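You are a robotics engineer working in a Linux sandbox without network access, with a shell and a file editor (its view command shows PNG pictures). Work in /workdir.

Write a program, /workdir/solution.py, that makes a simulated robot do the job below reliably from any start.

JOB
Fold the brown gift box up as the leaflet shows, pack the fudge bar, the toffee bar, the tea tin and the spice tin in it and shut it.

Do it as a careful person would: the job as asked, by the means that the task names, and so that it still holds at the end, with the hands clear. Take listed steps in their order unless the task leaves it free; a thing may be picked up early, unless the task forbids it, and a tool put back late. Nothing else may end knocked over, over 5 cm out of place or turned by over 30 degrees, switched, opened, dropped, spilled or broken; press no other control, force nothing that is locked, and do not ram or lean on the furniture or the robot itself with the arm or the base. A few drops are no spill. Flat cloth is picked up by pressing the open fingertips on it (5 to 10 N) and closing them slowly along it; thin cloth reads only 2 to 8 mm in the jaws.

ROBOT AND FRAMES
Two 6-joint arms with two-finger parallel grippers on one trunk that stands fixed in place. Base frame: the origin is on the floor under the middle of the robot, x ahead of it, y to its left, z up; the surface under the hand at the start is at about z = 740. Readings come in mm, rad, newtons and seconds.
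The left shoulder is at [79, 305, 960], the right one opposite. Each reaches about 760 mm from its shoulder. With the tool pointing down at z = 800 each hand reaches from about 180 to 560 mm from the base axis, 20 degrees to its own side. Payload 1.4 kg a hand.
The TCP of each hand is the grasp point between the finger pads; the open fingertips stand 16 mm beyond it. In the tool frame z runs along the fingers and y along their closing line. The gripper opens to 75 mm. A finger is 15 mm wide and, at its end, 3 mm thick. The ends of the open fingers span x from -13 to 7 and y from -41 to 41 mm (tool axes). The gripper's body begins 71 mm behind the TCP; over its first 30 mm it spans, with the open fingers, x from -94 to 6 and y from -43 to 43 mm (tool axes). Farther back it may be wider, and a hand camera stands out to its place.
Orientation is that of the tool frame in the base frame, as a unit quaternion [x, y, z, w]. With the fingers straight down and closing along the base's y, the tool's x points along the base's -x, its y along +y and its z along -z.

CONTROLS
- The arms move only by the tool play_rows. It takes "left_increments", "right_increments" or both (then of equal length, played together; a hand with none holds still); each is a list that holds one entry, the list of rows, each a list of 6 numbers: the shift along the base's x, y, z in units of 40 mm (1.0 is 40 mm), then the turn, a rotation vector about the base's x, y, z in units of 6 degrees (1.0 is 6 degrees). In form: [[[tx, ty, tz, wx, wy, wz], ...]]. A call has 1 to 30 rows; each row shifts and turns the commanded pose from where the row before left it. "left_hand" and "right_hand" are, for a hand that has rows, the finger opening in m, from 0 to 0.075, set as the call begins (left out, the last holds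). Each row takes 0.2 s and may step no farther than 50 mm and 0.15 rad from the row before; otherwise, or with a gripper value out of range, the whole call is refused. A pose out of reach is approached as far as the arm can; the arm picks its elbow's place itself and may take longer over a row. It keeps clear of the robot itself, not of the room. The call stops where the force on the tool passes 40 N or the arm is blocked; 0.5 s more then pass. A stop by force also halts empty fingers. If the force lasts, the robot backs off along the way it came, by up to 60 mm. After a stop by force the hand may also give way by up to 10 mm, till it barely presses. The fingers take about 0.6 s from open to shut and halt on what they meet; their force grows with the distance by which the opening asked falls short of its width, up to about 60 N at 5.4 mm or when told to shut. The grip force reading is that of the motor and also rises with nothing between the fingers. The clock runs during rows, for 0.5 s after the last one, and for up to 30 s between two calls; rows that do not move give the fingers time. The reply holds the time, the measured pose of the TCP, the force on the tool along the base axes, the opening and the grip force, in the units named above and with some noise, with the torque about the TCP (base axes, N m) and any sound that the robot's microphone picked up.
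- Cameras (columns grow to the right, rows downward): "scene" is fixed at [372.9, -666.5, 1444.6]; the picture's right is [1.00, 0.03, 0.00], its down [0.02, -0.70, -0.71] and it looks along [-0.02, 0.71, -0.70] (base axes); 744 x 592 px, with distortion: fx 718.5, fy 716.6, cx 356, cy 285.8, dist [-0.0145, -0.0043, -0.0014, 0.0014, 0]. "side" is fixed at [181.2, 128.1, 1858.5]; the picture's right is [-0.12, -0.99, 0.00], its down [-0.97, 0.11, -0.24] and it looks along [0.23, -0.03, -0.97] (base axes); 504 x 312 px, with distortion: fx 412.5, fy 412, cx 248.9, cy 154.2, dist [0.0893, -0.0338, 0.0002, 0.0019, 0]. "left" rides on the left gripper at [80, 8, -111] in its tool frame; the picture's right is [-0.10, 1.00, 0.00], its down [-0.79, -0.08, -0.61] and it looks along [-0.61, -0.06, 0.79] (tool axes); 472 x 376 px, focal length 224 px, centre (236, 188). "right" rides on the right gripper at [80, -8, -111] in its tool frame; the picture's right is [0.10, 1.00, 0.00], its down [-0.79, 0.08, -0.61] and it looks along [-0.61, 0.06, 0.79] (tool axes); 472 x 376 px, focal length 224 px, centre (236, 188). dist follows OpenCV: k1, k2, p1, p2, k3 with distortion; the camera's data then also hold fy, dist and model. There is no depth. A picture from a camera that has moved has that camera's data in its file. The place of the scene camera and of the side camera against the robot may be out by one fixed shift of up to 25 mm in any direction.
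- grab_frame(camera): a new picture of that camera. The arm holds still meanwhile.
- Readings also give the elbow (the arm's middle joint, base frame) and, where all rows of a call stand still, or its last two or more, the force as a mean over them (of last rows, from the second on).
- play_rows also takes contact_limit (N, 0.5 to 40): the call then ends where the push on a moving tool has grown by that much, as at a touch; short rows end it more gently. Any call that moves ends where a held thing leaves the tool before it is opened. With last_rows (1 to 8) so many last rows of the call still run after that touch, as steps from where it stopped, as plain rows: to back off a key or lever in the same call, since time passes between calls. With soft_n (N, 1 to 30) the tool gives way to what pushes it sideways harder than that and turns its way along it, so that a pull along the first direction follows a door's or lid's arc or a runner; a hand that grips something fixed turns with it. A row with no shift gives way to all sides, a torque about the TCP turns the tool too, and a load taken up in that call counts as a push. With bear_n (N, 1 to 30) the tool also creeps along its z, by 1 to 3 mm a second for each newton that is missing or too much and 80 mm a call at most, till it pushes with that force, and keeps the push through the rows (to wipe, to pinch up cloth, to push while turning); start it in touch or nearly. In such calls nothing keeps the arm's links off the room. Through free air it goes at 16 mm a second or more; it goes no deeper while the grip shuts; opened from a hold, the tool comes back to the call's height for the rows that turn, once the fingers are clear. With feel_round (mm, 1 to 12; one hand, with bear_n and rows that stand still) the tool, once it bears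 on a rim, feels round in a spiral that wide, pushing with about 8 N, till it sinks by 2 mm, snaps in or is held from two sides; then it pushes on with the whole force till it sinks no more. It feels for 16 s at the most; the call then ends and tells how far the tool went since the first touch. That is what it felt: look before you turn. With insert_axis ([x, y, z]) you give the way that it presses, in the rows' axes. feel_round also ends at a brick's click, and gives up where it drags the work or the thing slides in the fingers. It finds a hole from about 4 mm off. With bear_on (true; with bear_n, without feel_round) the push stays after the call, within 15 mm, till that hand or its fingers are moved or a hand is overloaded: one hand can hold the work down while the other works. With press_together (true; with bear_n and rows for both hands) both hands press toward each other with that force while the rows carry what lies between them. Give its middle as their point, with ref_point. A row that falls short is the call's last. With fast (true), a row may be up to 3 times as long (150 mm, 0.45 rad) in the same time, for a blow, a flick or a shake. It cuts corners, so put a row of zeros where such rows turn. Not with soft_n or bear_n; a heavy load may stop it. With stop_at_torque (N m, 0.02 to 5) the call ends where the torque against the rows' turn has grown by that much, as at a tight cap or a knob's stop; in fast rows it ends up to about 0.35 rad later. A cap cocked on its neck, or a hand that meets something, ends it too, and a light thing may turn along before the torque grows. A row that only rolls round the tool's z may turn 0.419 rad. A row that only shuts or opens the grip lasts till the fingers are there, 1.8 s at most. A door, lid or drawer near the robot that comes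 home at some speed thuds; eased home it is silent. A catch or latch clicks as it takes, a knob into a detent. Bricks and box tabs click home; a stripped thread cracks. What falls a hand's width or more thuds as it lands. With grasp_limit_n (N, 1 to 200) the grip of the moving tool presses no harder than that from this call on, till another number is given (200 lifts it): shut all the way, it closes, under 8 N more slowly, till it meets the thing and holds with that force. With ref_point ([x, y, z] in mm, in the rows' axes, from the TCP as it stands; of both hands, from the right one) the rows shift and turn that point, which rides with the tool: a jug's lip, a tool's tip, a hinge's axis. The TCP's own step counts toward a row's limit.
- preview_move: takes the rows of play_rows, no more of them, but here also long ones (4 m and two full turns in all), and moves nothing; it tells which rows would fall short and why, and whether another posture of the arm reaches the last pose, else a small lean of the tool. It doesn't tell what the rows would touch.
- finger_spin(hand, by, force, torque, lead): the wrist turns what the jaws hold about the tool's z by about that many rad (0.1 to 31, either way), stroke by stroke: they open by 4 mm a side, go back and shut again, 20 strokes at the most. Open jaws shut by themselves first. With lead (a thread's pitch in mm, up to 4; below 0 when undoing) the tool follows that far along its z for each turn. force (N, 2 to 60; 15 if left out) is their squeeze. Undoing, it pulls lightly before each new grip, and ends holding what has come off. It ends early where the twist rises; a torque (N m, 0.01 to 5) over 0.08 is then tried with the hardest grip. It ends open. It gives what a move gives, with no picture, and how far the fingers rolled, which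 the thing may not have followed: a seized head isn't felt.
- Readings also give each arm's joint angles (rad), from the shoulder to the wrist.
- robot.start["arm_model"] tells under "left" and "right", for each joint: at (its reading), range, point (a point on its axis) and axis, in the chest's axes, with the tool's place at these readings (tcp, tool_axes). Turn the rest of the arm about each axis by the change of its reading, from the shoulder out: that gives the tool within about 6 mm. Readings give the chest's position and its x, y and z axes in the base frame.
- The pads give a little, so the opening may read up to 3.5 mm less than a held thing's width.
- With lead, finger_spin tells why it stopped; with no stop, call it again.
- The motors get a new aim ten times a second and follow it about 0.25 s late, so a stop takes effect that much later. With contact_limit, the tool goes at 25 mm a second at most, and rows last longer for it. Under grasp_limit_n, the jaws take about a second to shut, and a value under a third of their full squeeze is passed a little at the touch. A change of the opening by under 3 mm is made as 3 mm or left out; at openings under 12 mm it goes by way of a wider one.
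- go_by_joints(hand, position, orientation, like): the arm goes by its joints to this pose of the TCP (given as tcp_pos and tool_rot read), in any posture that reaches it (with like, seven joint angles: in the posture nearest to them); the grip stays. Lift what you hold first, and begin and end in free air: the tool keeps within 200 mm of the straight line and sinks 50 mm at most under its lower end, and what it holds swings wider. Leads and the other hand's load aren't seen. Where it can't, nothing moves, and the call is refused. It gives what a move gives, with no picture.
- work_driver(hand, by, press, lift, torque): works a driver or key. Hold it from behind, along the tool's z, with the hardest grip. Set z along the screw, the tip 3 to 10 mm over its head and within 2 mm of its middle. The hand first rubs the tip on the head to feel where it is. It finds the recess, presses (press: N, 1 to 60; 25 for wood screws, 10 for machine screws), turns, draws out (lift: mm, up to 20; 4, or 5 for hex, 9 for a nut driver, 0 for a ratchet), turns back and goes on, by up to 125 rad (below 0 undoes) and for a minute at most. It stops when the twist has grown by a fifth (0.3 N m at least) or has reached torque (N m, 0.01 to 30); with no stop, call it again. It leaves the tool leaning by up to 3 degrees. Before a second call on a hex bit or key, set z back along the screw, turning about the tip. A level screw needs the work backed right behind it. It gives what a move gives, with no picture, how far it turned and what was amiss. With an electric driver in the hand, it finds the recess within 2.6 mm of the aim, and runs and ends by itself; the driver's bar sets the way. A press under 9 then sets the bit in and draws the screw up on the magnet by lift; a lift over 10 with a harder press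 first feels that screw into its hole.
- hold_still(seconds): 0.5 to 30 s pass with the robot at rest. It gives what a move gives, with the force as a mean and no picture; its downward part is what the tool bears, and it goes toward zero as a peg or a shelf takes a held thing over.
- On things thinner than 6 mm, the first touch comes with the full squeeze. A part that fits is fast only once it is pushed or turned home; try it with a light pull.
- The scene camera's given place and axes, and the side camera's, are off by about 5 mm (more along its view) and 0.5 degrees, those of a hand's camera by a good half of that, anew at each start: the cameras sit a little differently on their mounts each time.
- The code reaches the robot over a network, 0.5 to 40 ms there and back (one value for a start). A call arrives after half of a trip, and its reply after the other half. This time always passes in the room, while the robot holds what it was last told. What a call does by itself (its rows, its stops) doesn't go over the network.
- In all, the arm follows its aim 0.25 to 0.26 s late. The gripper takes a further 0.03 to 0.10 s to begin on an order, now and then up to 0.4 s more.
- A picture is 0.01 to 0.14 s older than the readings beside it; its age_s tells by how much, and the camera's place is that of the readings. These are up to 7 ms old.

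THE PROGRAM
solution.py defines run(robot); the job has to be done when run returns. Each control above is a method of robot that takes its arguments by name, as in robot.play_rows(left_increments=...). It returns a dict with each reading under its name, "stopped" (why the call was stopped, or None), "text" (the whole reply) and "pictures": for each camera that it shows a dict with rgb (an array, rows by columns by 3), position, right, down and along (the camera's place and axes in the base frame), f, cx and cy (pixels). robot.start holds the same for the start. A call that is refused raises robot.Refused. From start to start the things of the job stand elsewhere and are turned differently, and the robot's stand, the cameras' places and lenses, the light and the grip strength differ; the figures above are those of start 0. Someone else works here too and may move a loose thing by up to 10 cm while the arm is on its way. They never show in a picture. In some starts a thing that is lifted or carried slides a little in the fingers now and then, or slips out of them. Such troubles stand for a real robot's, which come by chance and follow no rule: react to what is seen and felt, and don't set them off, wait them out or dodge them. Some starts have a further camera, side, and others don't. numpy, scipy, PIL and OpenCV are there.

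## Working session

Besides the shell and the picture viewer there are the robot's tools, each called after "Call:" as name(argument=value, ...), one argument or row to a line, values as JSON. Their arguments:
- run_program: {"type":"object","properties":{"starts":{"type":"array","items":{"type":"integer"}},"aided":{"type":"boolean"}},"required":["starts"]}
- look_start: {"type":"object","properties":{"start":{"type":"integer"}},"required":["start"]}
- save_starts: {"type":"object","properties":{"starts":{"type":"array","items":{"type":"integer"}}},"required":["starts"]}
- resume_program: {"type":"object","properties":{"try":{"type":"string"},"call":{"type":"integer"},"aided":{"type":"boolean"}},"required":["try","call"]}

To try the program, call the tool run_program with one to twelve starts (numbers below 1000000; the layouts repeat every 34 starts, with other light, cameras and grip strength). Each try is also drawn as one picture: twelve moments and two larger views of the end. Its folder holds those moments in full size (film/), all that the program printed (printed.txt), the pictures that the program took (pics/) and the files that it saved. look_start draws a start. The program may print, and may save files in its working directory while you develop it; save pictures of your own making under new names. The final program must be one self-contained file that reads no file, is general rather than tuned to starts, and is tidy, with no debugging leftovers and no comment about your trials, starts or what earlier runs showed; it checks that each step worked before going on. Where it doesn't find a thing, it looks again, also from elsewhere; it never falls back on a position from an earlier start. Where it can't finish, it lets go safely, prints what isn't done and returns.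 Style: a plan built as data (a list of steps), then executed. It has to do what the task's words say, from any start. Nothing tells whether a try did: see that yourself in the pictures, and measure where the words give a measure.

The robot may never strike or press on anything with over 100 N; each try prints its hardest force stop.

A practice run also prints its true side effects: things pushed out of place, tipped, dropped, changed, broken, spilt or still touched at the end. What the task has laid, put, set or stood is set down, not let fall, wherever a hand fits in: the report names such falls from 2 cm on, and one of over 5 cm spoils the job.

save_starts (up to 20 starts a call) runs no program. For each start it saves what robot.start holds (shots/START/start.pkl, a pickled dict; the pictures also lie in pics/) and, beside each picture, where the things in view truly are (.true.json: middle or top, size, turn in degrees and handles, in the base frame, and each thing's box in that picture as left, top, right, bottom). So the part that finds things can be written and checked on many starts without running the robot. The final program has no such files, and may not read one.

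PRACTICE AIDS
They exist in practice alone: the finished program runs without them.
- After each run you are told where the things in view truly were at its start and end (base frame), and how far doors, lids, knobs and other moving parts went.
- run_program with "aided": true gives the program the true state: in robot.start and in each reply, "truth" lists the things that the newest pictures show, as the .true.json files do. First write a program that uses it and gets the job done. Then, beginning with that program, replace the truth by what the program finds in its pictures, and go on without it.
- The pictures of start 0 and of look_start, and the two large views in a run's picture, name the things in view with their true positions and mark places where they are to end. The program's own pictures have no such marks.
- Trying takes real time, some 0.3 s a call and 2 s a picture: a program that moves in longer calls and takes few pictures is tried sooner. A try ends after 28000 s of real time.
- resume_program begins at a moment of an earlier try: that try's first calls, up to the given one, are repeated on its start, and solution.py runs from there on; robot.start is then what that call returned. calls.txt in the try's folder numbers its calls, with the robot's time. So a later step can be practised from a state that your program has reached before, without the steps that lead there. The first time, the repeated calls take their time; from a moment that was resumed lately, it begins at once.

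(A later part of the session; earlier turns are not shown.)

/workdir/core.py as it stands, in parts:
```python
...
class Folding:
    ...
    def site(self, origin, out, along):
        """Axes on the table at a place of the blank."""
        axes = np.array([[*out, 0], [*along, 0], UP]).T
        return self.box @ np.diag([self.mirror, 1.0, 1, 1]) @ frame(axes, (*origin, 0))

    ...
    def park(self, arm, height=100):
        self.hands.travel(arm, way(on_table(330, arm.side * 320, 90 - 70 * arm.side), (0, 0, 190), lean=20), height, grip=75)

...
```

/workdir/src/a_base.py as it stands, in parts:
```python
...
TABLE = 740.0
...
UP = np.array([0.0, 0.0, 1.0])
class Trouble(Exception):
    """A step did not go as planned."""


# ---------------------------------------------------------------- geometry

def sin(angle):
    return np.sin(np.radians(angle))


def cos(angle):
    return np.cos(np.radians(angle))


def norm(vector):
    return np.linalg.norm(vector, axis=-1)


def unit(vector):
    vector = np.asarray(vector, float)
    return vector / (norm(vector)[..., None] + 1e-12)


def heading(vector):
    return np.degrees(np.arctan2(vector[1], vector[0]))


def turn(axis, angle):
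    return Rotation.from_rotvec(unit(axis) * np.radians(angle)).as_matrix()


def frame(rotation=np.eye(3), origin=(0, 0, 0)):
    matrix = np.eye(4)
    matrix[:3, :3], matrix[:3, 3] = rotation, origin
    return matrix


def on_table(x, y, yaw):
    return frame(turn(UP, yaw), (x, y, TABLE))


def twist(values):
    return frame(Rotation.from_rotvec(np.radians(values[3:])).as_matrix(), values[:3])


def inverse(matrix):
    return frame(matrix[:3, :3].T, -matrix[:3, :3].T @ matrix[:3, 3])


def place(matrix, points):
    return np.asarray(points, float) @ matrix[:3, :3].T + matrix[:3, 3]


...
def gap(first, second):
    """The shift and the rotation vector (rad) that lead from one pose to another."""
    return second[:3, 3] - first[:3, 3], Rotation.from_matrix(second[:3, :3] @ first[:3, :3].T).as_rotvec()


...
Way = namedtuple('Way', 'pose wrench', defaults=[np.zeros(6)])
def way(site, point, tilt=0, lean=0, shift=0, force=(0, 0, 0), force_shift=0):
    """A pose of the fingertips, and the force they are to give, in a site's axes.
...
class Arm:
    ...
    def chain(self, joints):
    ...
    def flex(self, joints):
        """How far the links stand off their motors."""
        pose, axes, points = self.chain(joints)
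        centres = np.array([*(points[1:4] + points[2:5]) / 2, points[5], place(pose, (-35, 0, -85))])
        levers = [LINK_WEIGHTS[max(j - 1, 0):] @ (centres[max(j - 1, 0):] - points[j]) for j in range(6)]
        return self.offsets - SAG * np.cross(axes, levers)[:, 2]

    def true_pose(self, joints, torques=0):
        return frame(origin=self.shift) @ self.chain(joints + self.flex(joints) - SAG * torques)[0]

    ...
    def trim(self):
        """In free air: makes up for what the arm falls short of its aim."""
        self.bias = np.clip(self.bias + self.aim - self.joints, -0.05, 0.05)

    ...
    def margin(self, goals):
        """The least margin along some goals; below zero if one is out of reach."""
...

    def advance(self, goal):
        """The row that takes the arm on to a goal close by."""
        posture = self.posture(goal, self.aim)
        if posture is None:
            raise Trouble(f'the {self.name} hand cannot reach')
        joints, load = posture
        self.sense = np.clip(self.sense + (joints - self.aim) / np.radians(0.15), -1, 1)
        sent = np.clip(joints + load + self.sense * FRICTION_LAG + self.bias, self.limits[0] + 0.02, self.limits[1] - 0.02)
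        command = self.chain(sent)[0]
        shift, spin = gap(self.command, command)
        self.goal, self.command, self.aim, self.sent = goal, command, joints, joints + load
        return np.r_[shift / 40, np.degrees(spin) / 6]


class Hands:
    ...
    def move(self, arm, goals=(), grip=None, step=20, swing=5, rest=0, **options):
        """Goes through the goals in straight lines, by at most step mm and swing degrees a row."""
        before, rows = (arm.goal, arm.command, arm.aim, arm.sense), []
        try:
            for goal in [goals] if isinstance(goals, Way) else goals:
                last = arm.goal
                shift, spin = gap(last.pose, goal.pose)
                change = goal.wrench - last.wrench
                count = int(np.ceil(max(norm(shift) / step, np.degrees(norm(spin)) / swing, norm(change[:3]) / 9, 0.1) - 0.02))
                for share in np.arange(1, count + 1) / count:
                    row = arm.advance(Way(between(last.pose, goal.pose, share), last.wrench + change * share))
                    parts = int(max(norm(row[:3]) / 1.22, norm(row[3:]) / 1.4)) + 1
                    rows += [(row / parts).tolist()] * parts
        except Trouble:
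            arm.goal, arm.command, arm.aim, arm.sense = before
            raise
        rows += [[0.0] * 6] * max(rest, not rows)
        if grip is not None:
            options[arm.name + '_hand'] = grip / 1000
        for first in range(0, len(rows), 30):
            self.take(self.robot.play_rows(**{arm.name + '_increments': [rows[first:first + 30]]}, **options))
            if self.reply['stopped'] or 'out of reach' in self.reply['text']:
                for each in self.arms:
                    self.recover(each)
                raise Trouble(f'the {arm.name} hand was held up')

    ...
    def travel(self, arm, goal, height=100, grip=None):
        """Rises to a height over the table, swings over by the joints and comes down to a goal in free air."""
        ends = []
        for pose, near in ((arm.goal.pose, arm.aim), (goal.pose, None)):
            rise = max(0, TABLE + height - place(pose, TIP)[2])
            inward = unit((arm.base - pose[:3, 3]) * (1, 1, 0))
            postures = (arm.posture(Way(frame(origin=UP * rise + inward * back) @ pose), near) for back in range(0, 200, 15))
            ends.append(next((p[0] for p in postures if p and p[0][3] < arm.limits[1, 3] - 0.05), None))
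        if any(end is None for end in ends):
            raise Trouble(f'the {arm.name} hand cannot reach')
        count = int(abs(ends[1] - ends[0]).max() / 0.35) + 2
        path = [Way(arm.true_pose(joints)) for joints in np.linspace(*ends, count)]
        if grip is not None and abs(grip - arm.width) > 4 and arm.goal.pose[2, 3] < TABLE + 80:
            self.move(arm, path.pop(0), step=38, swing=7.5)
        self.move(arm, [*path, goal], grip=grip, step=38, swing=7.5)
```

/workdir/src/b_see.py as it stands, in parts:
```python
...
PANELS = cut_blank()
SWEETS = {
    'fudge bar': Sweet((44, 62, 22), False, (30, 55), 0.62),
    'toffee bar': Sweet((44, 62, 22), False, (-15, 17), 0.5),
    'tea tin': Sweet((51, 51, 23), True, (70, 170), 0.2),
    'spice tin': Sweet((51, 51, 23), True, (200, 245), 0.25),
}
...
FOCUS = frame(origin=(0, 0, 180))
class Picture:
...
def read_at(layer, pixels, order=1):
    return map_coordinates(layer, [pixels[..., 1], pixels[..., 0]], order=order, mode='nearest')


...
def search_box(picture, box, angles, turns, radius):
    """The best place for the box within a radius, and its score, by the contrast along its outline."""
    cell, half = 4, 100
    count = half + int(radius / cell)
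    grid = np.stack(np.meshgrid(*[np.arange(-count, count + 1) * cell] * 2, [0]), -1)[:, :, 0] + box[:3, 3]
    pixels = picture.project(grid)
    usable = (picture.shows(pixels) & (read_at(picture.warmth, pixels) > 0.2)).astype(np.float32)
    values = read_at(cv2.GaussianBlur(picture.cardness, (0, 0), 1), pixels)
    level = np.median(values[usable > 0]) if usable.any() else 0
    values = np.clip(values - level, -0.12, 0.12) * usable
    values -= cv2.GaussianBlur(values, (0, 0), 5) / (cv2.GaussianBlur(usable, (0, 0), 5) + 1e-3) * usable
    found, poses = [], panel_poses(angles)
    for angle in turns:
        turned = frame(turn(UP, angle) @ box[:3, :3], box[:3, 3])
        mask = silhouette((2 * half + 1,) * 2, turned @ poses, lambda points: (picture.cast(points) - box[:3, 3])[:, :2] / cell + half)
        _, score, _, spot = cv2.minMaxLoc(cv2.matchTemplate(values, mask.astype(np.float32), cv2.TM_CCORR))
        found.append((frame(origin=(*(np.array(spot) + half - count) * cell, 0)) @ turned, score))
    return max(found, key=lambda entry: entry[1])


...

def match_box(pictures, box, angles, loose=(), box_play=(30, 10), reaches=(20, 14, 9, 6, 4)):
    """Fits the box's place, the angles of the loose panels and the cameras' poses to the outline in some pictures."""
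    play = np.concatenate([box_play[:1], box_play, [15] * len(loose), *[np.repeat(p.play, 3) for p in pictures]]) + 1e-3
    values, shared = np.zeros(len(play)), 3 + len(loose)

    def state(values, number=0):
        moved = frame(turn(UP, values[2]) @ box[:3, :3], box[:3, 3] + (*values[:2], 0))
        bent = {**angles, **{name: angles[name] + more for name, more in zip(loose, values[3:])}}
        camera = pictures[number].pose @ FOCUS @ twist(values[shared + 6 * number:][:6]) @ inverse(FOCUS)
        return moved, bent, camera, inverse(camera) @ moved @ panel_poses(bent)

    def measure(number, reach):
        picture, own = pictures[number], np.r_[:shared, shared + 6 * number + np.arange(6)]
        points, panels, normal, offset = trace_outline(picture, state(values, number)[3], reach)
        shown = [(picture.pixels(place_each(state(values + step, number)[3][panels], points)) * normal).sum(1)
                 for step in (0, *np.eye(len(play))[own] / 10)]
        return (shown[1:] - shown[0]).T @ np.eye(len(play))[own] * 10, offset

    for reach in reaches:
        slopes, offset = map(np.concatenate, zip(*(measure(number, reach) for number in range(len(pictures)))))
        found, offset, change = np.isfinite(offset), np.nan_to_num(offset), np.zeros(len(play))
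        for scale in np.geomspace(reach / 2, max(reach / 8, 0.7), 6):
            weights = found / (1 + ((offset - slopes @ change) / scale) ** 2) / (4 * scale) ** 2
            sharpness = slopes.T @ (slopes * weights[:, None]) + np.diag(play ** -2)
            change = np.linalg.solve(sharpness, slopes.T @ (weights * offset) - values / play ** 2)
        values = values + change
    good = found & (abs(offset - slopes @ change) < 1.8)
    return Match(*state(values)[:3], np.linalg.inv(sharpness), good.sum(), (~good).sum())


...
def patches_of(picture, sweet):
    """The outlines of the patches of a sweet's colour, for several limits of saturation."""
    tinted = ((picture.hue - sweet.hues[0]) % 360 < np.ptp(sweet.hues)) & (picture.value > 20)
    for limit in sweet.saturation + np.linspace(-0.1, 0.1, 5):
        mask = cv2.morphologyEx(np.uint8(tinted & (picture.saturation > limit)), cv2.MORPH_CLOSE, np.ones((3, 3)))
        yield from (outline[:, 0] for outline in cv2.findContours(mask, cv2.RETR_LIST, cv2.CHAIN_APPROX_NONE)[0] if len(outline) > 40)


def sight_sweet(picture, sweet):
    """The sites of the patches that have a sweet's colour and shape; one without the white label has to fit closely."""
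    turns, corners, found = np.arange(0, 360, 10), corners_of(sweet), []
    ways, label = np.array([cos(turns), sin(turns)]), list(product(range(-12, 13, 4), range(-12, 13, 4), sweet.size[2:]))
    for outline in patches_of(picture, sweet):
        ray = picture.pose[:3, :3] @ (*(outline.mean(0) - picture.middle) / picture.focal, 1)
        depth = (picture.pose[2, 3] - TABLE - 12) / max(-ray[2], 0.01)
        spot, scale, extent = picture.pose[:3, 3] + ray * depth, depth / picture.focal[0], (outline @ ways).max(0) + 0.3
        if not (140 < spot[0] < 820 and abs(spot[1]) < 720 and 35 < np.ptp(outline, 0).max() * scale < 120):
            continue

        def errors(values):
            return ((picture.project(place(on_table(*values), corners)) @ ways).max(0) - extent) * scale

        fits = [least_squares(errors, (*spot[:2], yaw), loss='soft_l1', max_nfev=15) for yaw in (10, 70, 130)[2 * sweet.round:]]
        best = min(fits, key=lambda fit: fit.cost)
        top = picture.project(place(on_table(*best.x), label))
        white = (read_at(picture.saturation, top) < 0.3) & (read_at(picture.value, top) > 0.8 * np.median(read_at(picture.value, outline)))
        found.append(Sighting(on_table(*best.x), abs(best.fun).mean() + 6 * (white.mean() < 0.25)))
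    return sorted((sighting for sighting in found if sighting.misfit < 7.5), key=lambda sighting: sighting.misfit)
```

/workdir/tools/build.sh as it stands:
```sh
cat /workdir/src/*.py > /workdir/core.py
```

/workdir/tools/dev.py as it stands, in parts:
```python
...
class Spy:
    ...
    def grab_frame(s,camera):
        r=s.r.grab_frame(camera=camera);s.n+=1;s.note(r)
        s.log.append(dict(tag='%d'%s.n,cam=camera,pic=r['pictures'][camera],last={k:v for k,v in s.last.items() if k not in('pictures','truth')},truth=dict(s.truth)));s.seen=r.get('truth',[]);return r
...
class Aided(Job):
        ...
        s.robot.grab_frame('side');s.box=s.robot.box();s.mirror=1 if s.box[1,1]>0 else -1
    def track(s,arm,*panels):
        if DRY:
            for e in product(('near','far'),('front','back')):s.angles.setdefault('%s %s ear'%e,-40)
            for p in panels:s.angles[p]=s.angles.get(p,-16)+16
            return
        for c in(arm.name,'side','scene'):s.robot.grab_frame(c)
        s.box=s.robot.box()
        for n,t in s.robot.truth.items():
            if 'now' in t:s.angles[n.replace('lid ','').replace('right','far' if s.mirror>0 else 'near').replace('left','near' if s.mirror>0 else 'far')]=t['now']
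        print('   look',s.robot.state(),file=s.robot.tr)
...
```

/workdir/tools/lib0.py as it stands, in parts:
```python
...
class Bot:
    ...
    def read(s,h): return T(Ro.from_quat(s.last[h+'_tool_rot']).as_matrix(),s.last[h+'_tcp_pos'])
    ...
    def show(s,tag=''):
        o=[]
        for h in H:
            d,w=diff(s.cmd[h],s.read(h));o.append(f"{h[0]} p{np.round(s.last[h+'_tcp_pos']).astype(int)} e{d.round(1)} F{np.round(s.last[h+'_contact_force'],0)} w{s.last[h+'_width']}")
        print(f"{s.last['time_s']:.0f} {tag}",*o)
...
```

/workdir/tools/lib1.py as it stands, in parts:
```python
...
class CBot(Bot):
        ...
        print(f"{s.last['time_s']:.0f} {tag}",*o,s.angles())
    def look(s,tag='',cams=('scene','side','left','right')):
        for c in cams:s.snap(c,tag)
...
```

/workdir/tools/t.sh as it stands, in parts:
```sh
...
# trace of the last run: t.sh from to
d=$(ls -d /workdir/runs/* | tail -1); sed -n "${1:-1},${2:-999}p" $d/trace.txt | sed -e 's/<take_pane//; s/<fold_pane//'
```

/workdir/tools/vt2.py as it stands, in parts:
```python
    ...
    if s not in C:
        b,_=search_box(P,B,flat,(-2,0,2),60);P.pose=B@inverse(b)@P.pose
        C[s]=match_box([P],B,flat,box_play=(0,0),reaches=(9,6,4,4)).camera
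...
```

View /workdir/tmp/m.png

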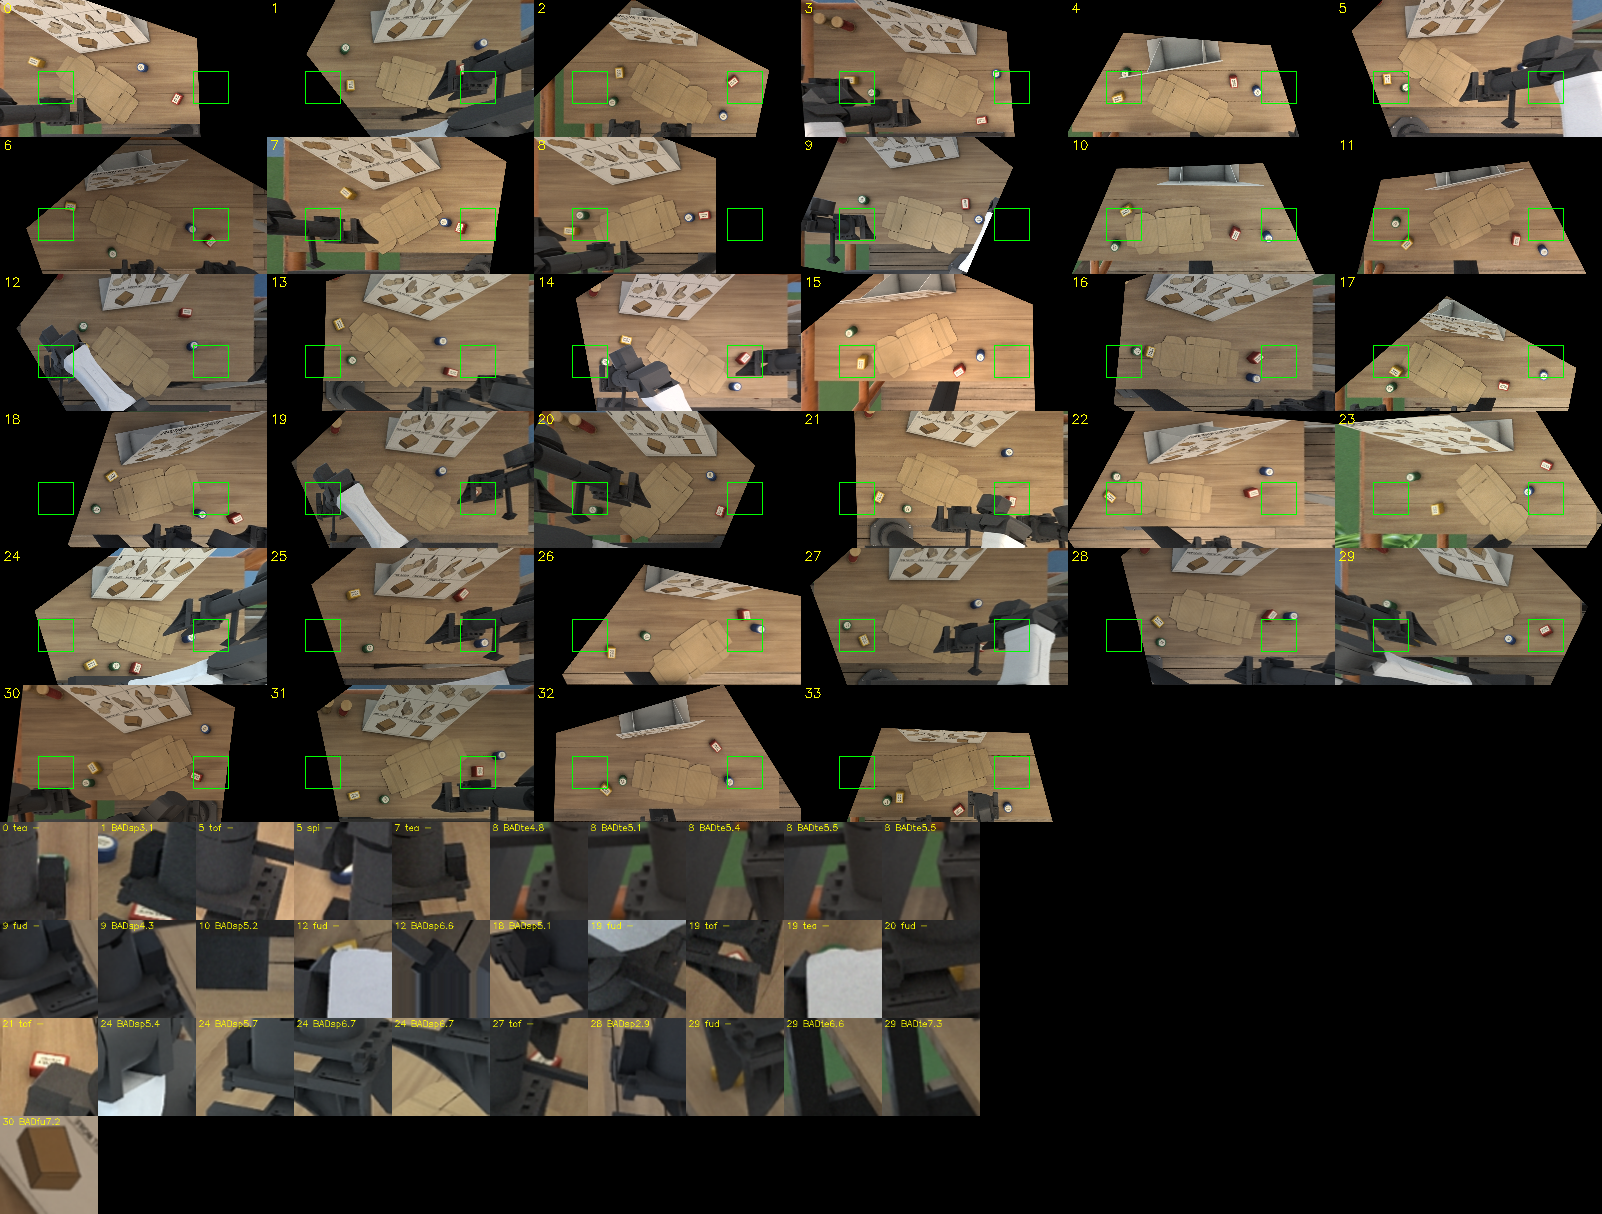

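```bash
cd /workdir; cp -r src tmp/src_ctx4; python - <<'E'
s=open('src/b_see.py').read()
s=s.replace("""        white = (read_at(picture.saturation, top) < 0.3) & (read_at(picture.value, top) > 0.8 * np.median(read_at(picture.value, outline)))
""","""        white = (read_at(picture.saturation, top) < 0.33) & (read_at(pale, top) > 1.5 * np.percentile(read_at(pale, outline), 40))
""").replace("    for outline in patches_of(picture, sweet):\n","    pale = picture.value * (1 - picture.saturation)\n    for outline in patches_of(picture, sweet):\n")
s=s.replace("(70, 170), 0.2)","(70, 170), 0.25)").replace("(200, 245), 0.25)","(200, 245), 0.31)").replace("white.mean() < 0.25","white.mean() < 0.4")
open('src/b_see.py','w').write(s)

s=open('src/a_base.py').read()
s=s.replace('''        """In free air: makes up for what the arm falls short of its aim."""
        self.bias = np.clip(self.bias + self.aim - self.joints, -0.05, 0.05)''','''        """In free air: learns by how much the joints tend to fall short of their aim."""
        self.bias = self.bias + 0.2 * np.clip(self.aim - self.joints, -0.015, 0.015)''')
s=s.replace("""            options[arm.name + '_hand'] = grip / 1000
""","""            options = {arm.name + '_hand': min(grip, 75) / 1000, 'grasp_limit_n': 200, **options}
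""")
s=s.replace('''    def advance(self, goal):''','''    def nearest(self, goal):
        """A goal in free air, drawn toward the arm's base until it is within reach."""
        inward = unit((self.base - goal.pose[:3, 3]) * (1, 1, 0))
        goals = (Way(frame(origin=inward * back) @ goal.pose) for back in range(0, 240, 15))
        return next((each for each in goals if self.margin([each]) > 3), goal)

    def advance(self, goal):''')
s=s.replace('''        ends = []
        for pose, near in''','''        ends = []
        if arm.goal.wrench.any():
            self.move(arm, Way(arm.goal.pose))
        for pose, near in''')
s=s.rstrip('\n')+'''
        if arm.width < 1 or arm.width > 72:
            arm.trim()
'''
open('src/a_base.py','w').write(s)
E
cat > src/c_look.py <<'E'


# ---------------------------------------------------------------- looking

FLAT = dict.fromkeys(PANELS, 0.0)
CALIBRATION_VIEWS = [(15, 0, 0, 230), (15, 25, -50, 230), (40, 20, -90, 220), (20, -20, -70, 230),
                     (45, -15, 0, 230), (20, -25, 60, 220), (40, 0, 95, 230), (20, 20, 60, 200)]
LOOKOUTS = [(330, 450, 10), (330, 170, 10), (320, 130, -12), (320, 380, -12), (430, 330, 25)]


def is_sound(match):
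    return match.seen > max(35, match.missed)


def line_up(picture, box):
    """Corrects a camera's pose by the flat blank in its picture."""
    picture.pose = box @ inverse(search_box(picture, box, FLAT, range(-12, 13, 3), 80)) @ picture.pose


def fit_arm(arm, views):
    """Sets an arm's joint offsets, base shift and camera mount so that they explain its camera's matched poses."""
    weights = np.repeat([0.05, 0.05, 0.2, 1, 0.1], 3)
    play = np.diag(np.repeat([0.8, 0.25], 3) ** 2)
    terms = [(inverse(match.camera @ FOCUS), joints + arm.flex(joints) - arm.offsets, on_tool,
              np.linalg.inv(np.linalg.cholesky(match.spread[3:, 3:] / 4 + play))) for match, joints, on_tool in views]

    def errors(values):
        parts = [values * weights]
        for to_camera, links, on_tool, whiten in terms:
            camera = frame(origin=values[12:]) @ arm.chain(links + np.radians(values[:6]))[0] @ on_tool @ twist(values[6:12])
            shift, spin = gap(np.eye(4), to_camera @ camera @ FOCUS)
            parts.append(whiten @ np.r_[shift, np.degrees(spin)])
        return np.concatenate(parts)

    fit = least_squares(errors, np.zeros(15), loss='soft_l1', ftol=1e-4)
    arm.offsets, arm.mount, arm.shift = np.radians(fit.x[:6]), twist(fit.x[6:12]), fit.x[12:]
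    return np.median(abs(fit.fun[15:]))


class Looking:
    """Finds and follows the box and the sweets."""

    def picture(self, arm=None):
        """A new picture by an arm's camera, or else by the scene camera."""
        camera = arm.name if arm else 'scene'
        picture = Picture(self.robot.grab_frame(camera=camera)['pictures'][camera])
        if arm:
            picture.pose = arm.pose @ inverse(arm.read) @ picture.given @ arm.mount
        if self.scene is not None:
            picture.pose, picture.play = (picture.pose, (0.7, 0.25)) if arm else (self.scene, (2.5, 0.1))
        return picture

    def pictures_around(self, arms):
        """Pictures of the whole table, one by one, from more and more places."""
        yield self.picture()
        for arm in arms:
            self.park(self.other(arm))
            for x, y, lean in LOOKOUTS:
                self.hands.travel(arm, arm.nearest(way(on_table(x, arm.side * y, 90), (0, 0, 195), lean=lean)), 195, grip=0)
                yield self.picture(arm)
            self.park(arm)

    def find_blank(self):
        self.scene = None
        self.park(*self.hands.arms)
        for picture in self.pictures_around(self.hands.arms):
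            places = (search_box(picture, on_table(450, y, 0), FLAT, range(0, 360, 5), 170) for y in (-170, 0, 170))
            match = max((match_box([picture], box, FLAT, reaches=(9, 6, 4, 4)) for box in places), key=merit)
            if match.seen > max(70, 1.5 * match.missed):
                self.mirror = np.sign(match.box[1, 1])
                self.box = match.box @ np.diag([self.mirror, 1, 1, 1])
                return
        raise Trouble('the flat box is not in sight')

    def circle_blank(self, arm):
        """Pictures of the blank from many postures, each with the joint angles and the camera's given place on the tool."""
        middle = min(place(self.box, [(0, y, 0) for y in range(-40, 130, 20)]), key=lambda point: abs(norm(point - arm.base) - 430))
        outward, shots = turn(UP, heading(middle - arm.base)), []
        for out, aside, spin, distance in CALIBRATION_VIEWS:
            z = unit((sin(out) / cos(out), sin(aside) / cos(aside), -1))
            y = unit(np.cross(z, (-1, 0, 0)))
            rotation = outward @ np.stack([np.cross(y, z), y, z], 1) @ turn(UP, spin)
            spot = middle - rotation @ (80 - distance * sin(15), 0, distance * cos(15) - 111)
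            goal = Way(frame(rotation, (*spot[:2], max(spot[2], TABLE + 90))))
            if arm.margin([goal]) > 1:
                self.hands.travel(arm, goal, 70, grip=0)
                picture = self.picture(arm)
                line_up(picture, self.box)
                shots.append((picture, arm.joints, inverse(arm.read) @ picture.given))
        self.park(arm)
        return shots

    def calibrate(self):
        """Finds the flat blank and uses it as a gauge for the errors of the arms' readings and of the cameras' poses."""
        self.find_blank()
        self.park(*self.hands.arms)
        before, misfits = self.picture(), {}
        shots = {arm: self.circle_blank(arm) for arm in self.hands.arms}
        for play in (15, 4), (6, 1.5), (5, 1.5):
            for arm in self.hands.arms:
                views = []
                for picture, joints, on_tool in shots[arm]:
                    picture.play = play
                    if arm in misfits:
                        picture.pose = arm.true_pose(joints) @ on_tool @ arm.mount
                    views.append((match_box([picture], self.box, FLAT, box_play=(0, 0)), joints, on_tool))
                views = [view for view in views if is_sound(view[0])]
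                require(len(views) > 3, f'the {arm.name} camera does not make out the blank')
                misfits[arm] = fit_arm(arm, views)
            common = np.mean([arm.shift for arm in self.hands.arms], 0) * (1, 1, 0)
            self.box = frame(origin=-common) @ self.box
            for arm in self.hands.arms:
                arm.shift = arm.shift - common
                arm.pose, arm.goal = arm.true_pose(arm.joints), Way(arm.true_pose(arm.aim))
        line_up(before, self.box)
        first, after = match_box([before], self.box, FLAT, box_play=(0, 0), reaches=(9, 6, 4, 4)), self.picture()
        after.pose, after.play = first.camera, (0, 0)
        again = match_box([after], self.box, FLAT, box_play=(0, 0), reaches=(4,))
        require(max(misfits.values()) < 1.5 and again.seen > 0.7 * first.seen - 10, 'the views of the blank do not agree')
        self.scene = first.camera if is_sound(first) else before.given

    def track(self, arm, **guesses):
        """Updates the box's place, and the angles of some panels, from an arm's camera and the scene camera."""
        self.measure([self.picture(arm), self.picture()], {})

    def look(self, arm, guesses=()):
        """Updates the box's place from an arm's camera and the scene camera.

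        Each guess is a list of ways in which some panels may be bent; the one that fits best is taken and refined.
        """
        pictures = [self.picture(arm), self.picture()]
        match = match_box(pictures, self.box, self.angles)
        if match.seen < 2 * match.missed + 20:
            places = [search_box(picture, self.box, self.angles, range(-40, 41, 5), 140) for picture in pictures]
            match = max([match] + [match_box(pictures, box, self.angles) for box in places], key=merit)
        for bends in guesses:
            match = max((match_box(pictures, match.box, {**match.angles, **bend}, list(bend), (3, 1), (14, 9, 6, 4))
                         for bend in bends), key=merit)
        require(is_sound(match), 'the box does not look as it should')
        self.box, self.angles = match.box, match.angles

    def inspect(self, hand, y, guesses=()):
        """Looks down on the box from over its middle line, where raised panels stand out against the table."""
        arm = self.arm(hand)
        self.park(self.other(arm))
        self.hands.travel(arm, arm.nearest(way(self.site((0, y), (1, 0), (0, ENDS[hand])), (0, 0, 110))), 100, grip=0)
        self.look(arm, guesses)

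    def spot_sweets(self, picture, names):
        """Notes where a picture shows some sweets; gives those that it does not show."""
        sightings = {name: sight_sweet(picture, SWEETS[name]) for name in names}
        self.sweets.update({name: found[0].site for name, found in sightings.items() if found})
        return [name for name in names if not sightings[name]]

    def find_sweets(self, names=SWEETS):
        known = [self.sweets[name][1, 3] for name in names if name in self.sweets]
        for picture in self.pictures_around(sorted(self.hands.arms, key=lambda arm: -arm.side * sum(known))):
            names = self.spot_sweets(picture, names)
            if not names:
                return
        raise Trouble(f'the {names[0]} is not in sight')
E
python - <<'E'
s=open('/workdir/src/c_look.py').read()
i=s.index('    def track(');j=s.index('    def look(')
open('/workdir/src/c_look.py','w').write(s[:i]+s[j:])
s=open('/workdir/src/b_see.py').read()
s=s.replace("return max(found, key=lambda entry: entry[1])\n","return max(found, key=lambda entry: entry[1])[0]\n").replace("within a radius, and its score, by","within a radius, by")
open('/workdir/src/b_see.py','w').write(s)
s=open('/workdir/src/a_base.py').read()
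s=s.replace('''    """A step did not go as planned."""
''','''    """A step did not go as planned."""


def require(condition, complaint):
    if not condition:
        raise Trouble(complaint)
''')
open('/workdir/src/a_base.py','w').write(s)
E
sed -i 's/b,_=search_box/b=search_box/' tools/vt2.py tools/logs.py; sh tools/build.sh; python tools/vt2.py; sed -n 1,75p runs/027_start13/trace.txt | cut -c1-110 | sed -e 's/<take_pane//; s/<fold_pane//'
```

```text
123 [[1.8 2.1 0. ]
 [4.1 3.6 2.7]
 [5.4 4.5 5.8]]
2 t4 travel:282<park l e0,0,-1 F3,1,1 w75 B:(456,40,741,-44,0)
3 t8 travel:282<park r e0,0,1 F2,0,0 w75 
4 t10 travel:282 l e-1,-1,-1 F1,0,2 w75 
   look 
8 t12 take_pane:348<bring_bla l e-2,0,0 F0,0,1 w75 
9 t13 pry:314 l e0,1,0 F0,-2,4 w75 
10 t14 pry:317 l e-4,0,-4 F-3,1,25 w75 
11 t15 pry:318 l e-3,-2,-3 F-7,6,22 w66 B:(454,41,741,-44,0)
12 t17 pry:322 l e-3,-1,-3 F-5,3,22 w65 ls:15
13 t18 pry:322 l e0,-4,-5 F0,2,19 w55 ls:6
14 t19 pry:323 l e-3,-1,-3 F2,-2,18 w70 
15 t20 pry:317 l e-5,3,-3 F-1,-1,20 w74 
16 t21 pry:318 l e-3,-2,-3 F-6,3,21 w65 ls:9
17 t22 pry:322 l e-4,-1,-3 F-5,4,22 w64 ls:20
18 t24 pry:322 l e-5,-1,-3 F-3,4,20 w61 ls:30
19 t26 pry:322 l e-6,0,-4 F-4,5,18 w58 ls:40
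20 t26 pry:323 l e-6,1,-3 F3,-4,17 w69 ls:15
21 t28 pry:324 l e-1,3,1 F3,-3,-1 w75 
   look 
25 t28 take_pane:348<bring_bla l e0,1,0 F1,-1,-2 w75 
26 t30 pry:314 l e0,0,0 F-1,-2,3 w75 
27 t31 pry:317 l e-5,1,-5 F0,-3,23 w74 
28 t32 pry:318 l e-3,-3,-3 F-7,4,23 w64 
29 t34 pry:322 l e-5,-2,-3 F-3,3,20 w58 ls:30
30 t36 pry:322 l e-7,0,-3 F-4,4,21 w55 ls:40
31 t37 pry:322 l e-8,1,-4 F-4,5,19 w52 ls:48
32 t38 pry:323 l e-7,2,-3 F2,-2,19 w69 ls:20
33 t39 pry:324 l e-1,1,1 F3,-3,-1 w75 B:(456,40,742,-44,0)
   look 
37 t40 pinch:329 l e1,-2,-2 F3,-2,-1 w75 
38 t41 pinch:331 l e0,-1,2 F-1,0,2 w75 
39 t43 pinch:332 l e6,-5,21 F-4,2,10 w2 B:(464,36,741,-44,0) ls:88
40 t44 pinch:334 l e5,-4,2 F-1,0,1 w2 
41 t48 bring_bla:359 l e1,2,3 F-4,8,2 w2 B:(375,-92,743,1,1)
42 t49 bring_bla:360 l e-1,1,2 F-1,4,2 w74 B:(387,-93,742,-2,0) ls:50
43 t50 travel:282 l e-3,1,-1 F1,-1,0 w74 
   look 
47 t52 pinch:329 l e-1,1,1 F2,-4,-2 w74 
48 t53 pinch:331 l e0,1,1 F-2,1,3 w74 
49 t55 pinch:332 l e2,-2,2 F-2,3,0 w2 B:(388,-96,748,-2,3) ls:87
50 t56 pinch:334 l e1,0,-1 F-1,2,0 w2 B:(387,-94,747,-2,3) rs:2
51 t57 fold_pane:366 l e6,0,1 F2,-2,-2 w2 B:(349,-97,748,1,3)
52 t60 fold_pane:367 l e6,1,-6 F-4,3,4 w2 B:(357,-103,742,-2,0) lbe:-2 lfe:-2 ls:136
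   look 
56 t63 fold_pane:372 l e1,-1,0 F-4,3,1 w2 B:(370,-102,749,0,3) ls:87
57 t64 fold_pane:373 l e1,-1,1 F-2,2,1 w40 B:(370,-102,742,0,0) ls:73
58 t68 travel:282<park l e-2,1,2 F2,-1,0 w75 
== checkpoint a call 58
59 t71 travel:282 r e-5,0,-2 F-2,0,1 w75 
   look 
63 t72 take_pane:348 r e-3,1,-1 F-3,0,2 w75 
64 t73 pry:314 r e1,-1,2 F-4,-3,1 w75 
65 t74 pry:317 r e0,1,-3 F-2,0,20 w75 
66 t76 pry:318 r e-2,2,-4 F7,2,19 w66 B:(372,-102,741,0,0)
67 t77 pry:322 r e-2,2,-4 F7,0,19 w66 rs:15
68 t79 pry:322 r e-3,2,-5 F7,0,21 w65 rs:26
69 t79 pry:323 r e0,2,-4 F-1,0,23 w69 rs:6
70 t80 pry:317 r e4,1,-3 F-2,0,21 w75 
71 t82 pry:318 r e0,4,-3 F6,1,22 w66 rs:8
72 t83 pry:322 r e-1,2,-4 F6,1,20 w64 rs:19
73 t84 pry:322 r e-1,2,-5 F6,0,20 w60 rs:26
74 t86 pry:322 r e-7,2,-9 F2,0,20 w39 B:(368,-101,741,0,0) rs:12
75 t87 pry:323 r e3,2,-4 F-1,1,22 w69 
76 t89 pry:324 r e3,-1,2 F-6,-2,0 w75 
   look 
80 t89 take_pane:348 r e-3,-4,-3 F7,4,-2 w75 
81 t91 pry:314 r e4,3,4 F-7,-4,1 w75 
82 t92 pry:317 r e3,5,-3 F-2,0,17 w75 
83 t93 pry:318 r e1,7,-3 F4,0,18 w65 
84 t94 pry:322 r e0,6,-4 F4,0,20 w61 rs:26
85 t96 pry:322 r e0,6,-4 F6,1,18 w58 rs:35
86 t97 pry:322 r e1,7,-5 F8,0,17 w54 rs:44
87 t99 pry:322 r e2,8,-5 F7,-1,14 w46 B:(361,-100,741,-1,0) rs:46
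88 t100 pry:323 r e4,8,-3 F2,0,13 w69 B:(359,-99,741,-1,0) rs:20
89 t102 pry:324 r e3,3,3 F-5,-2,0 w75 
```

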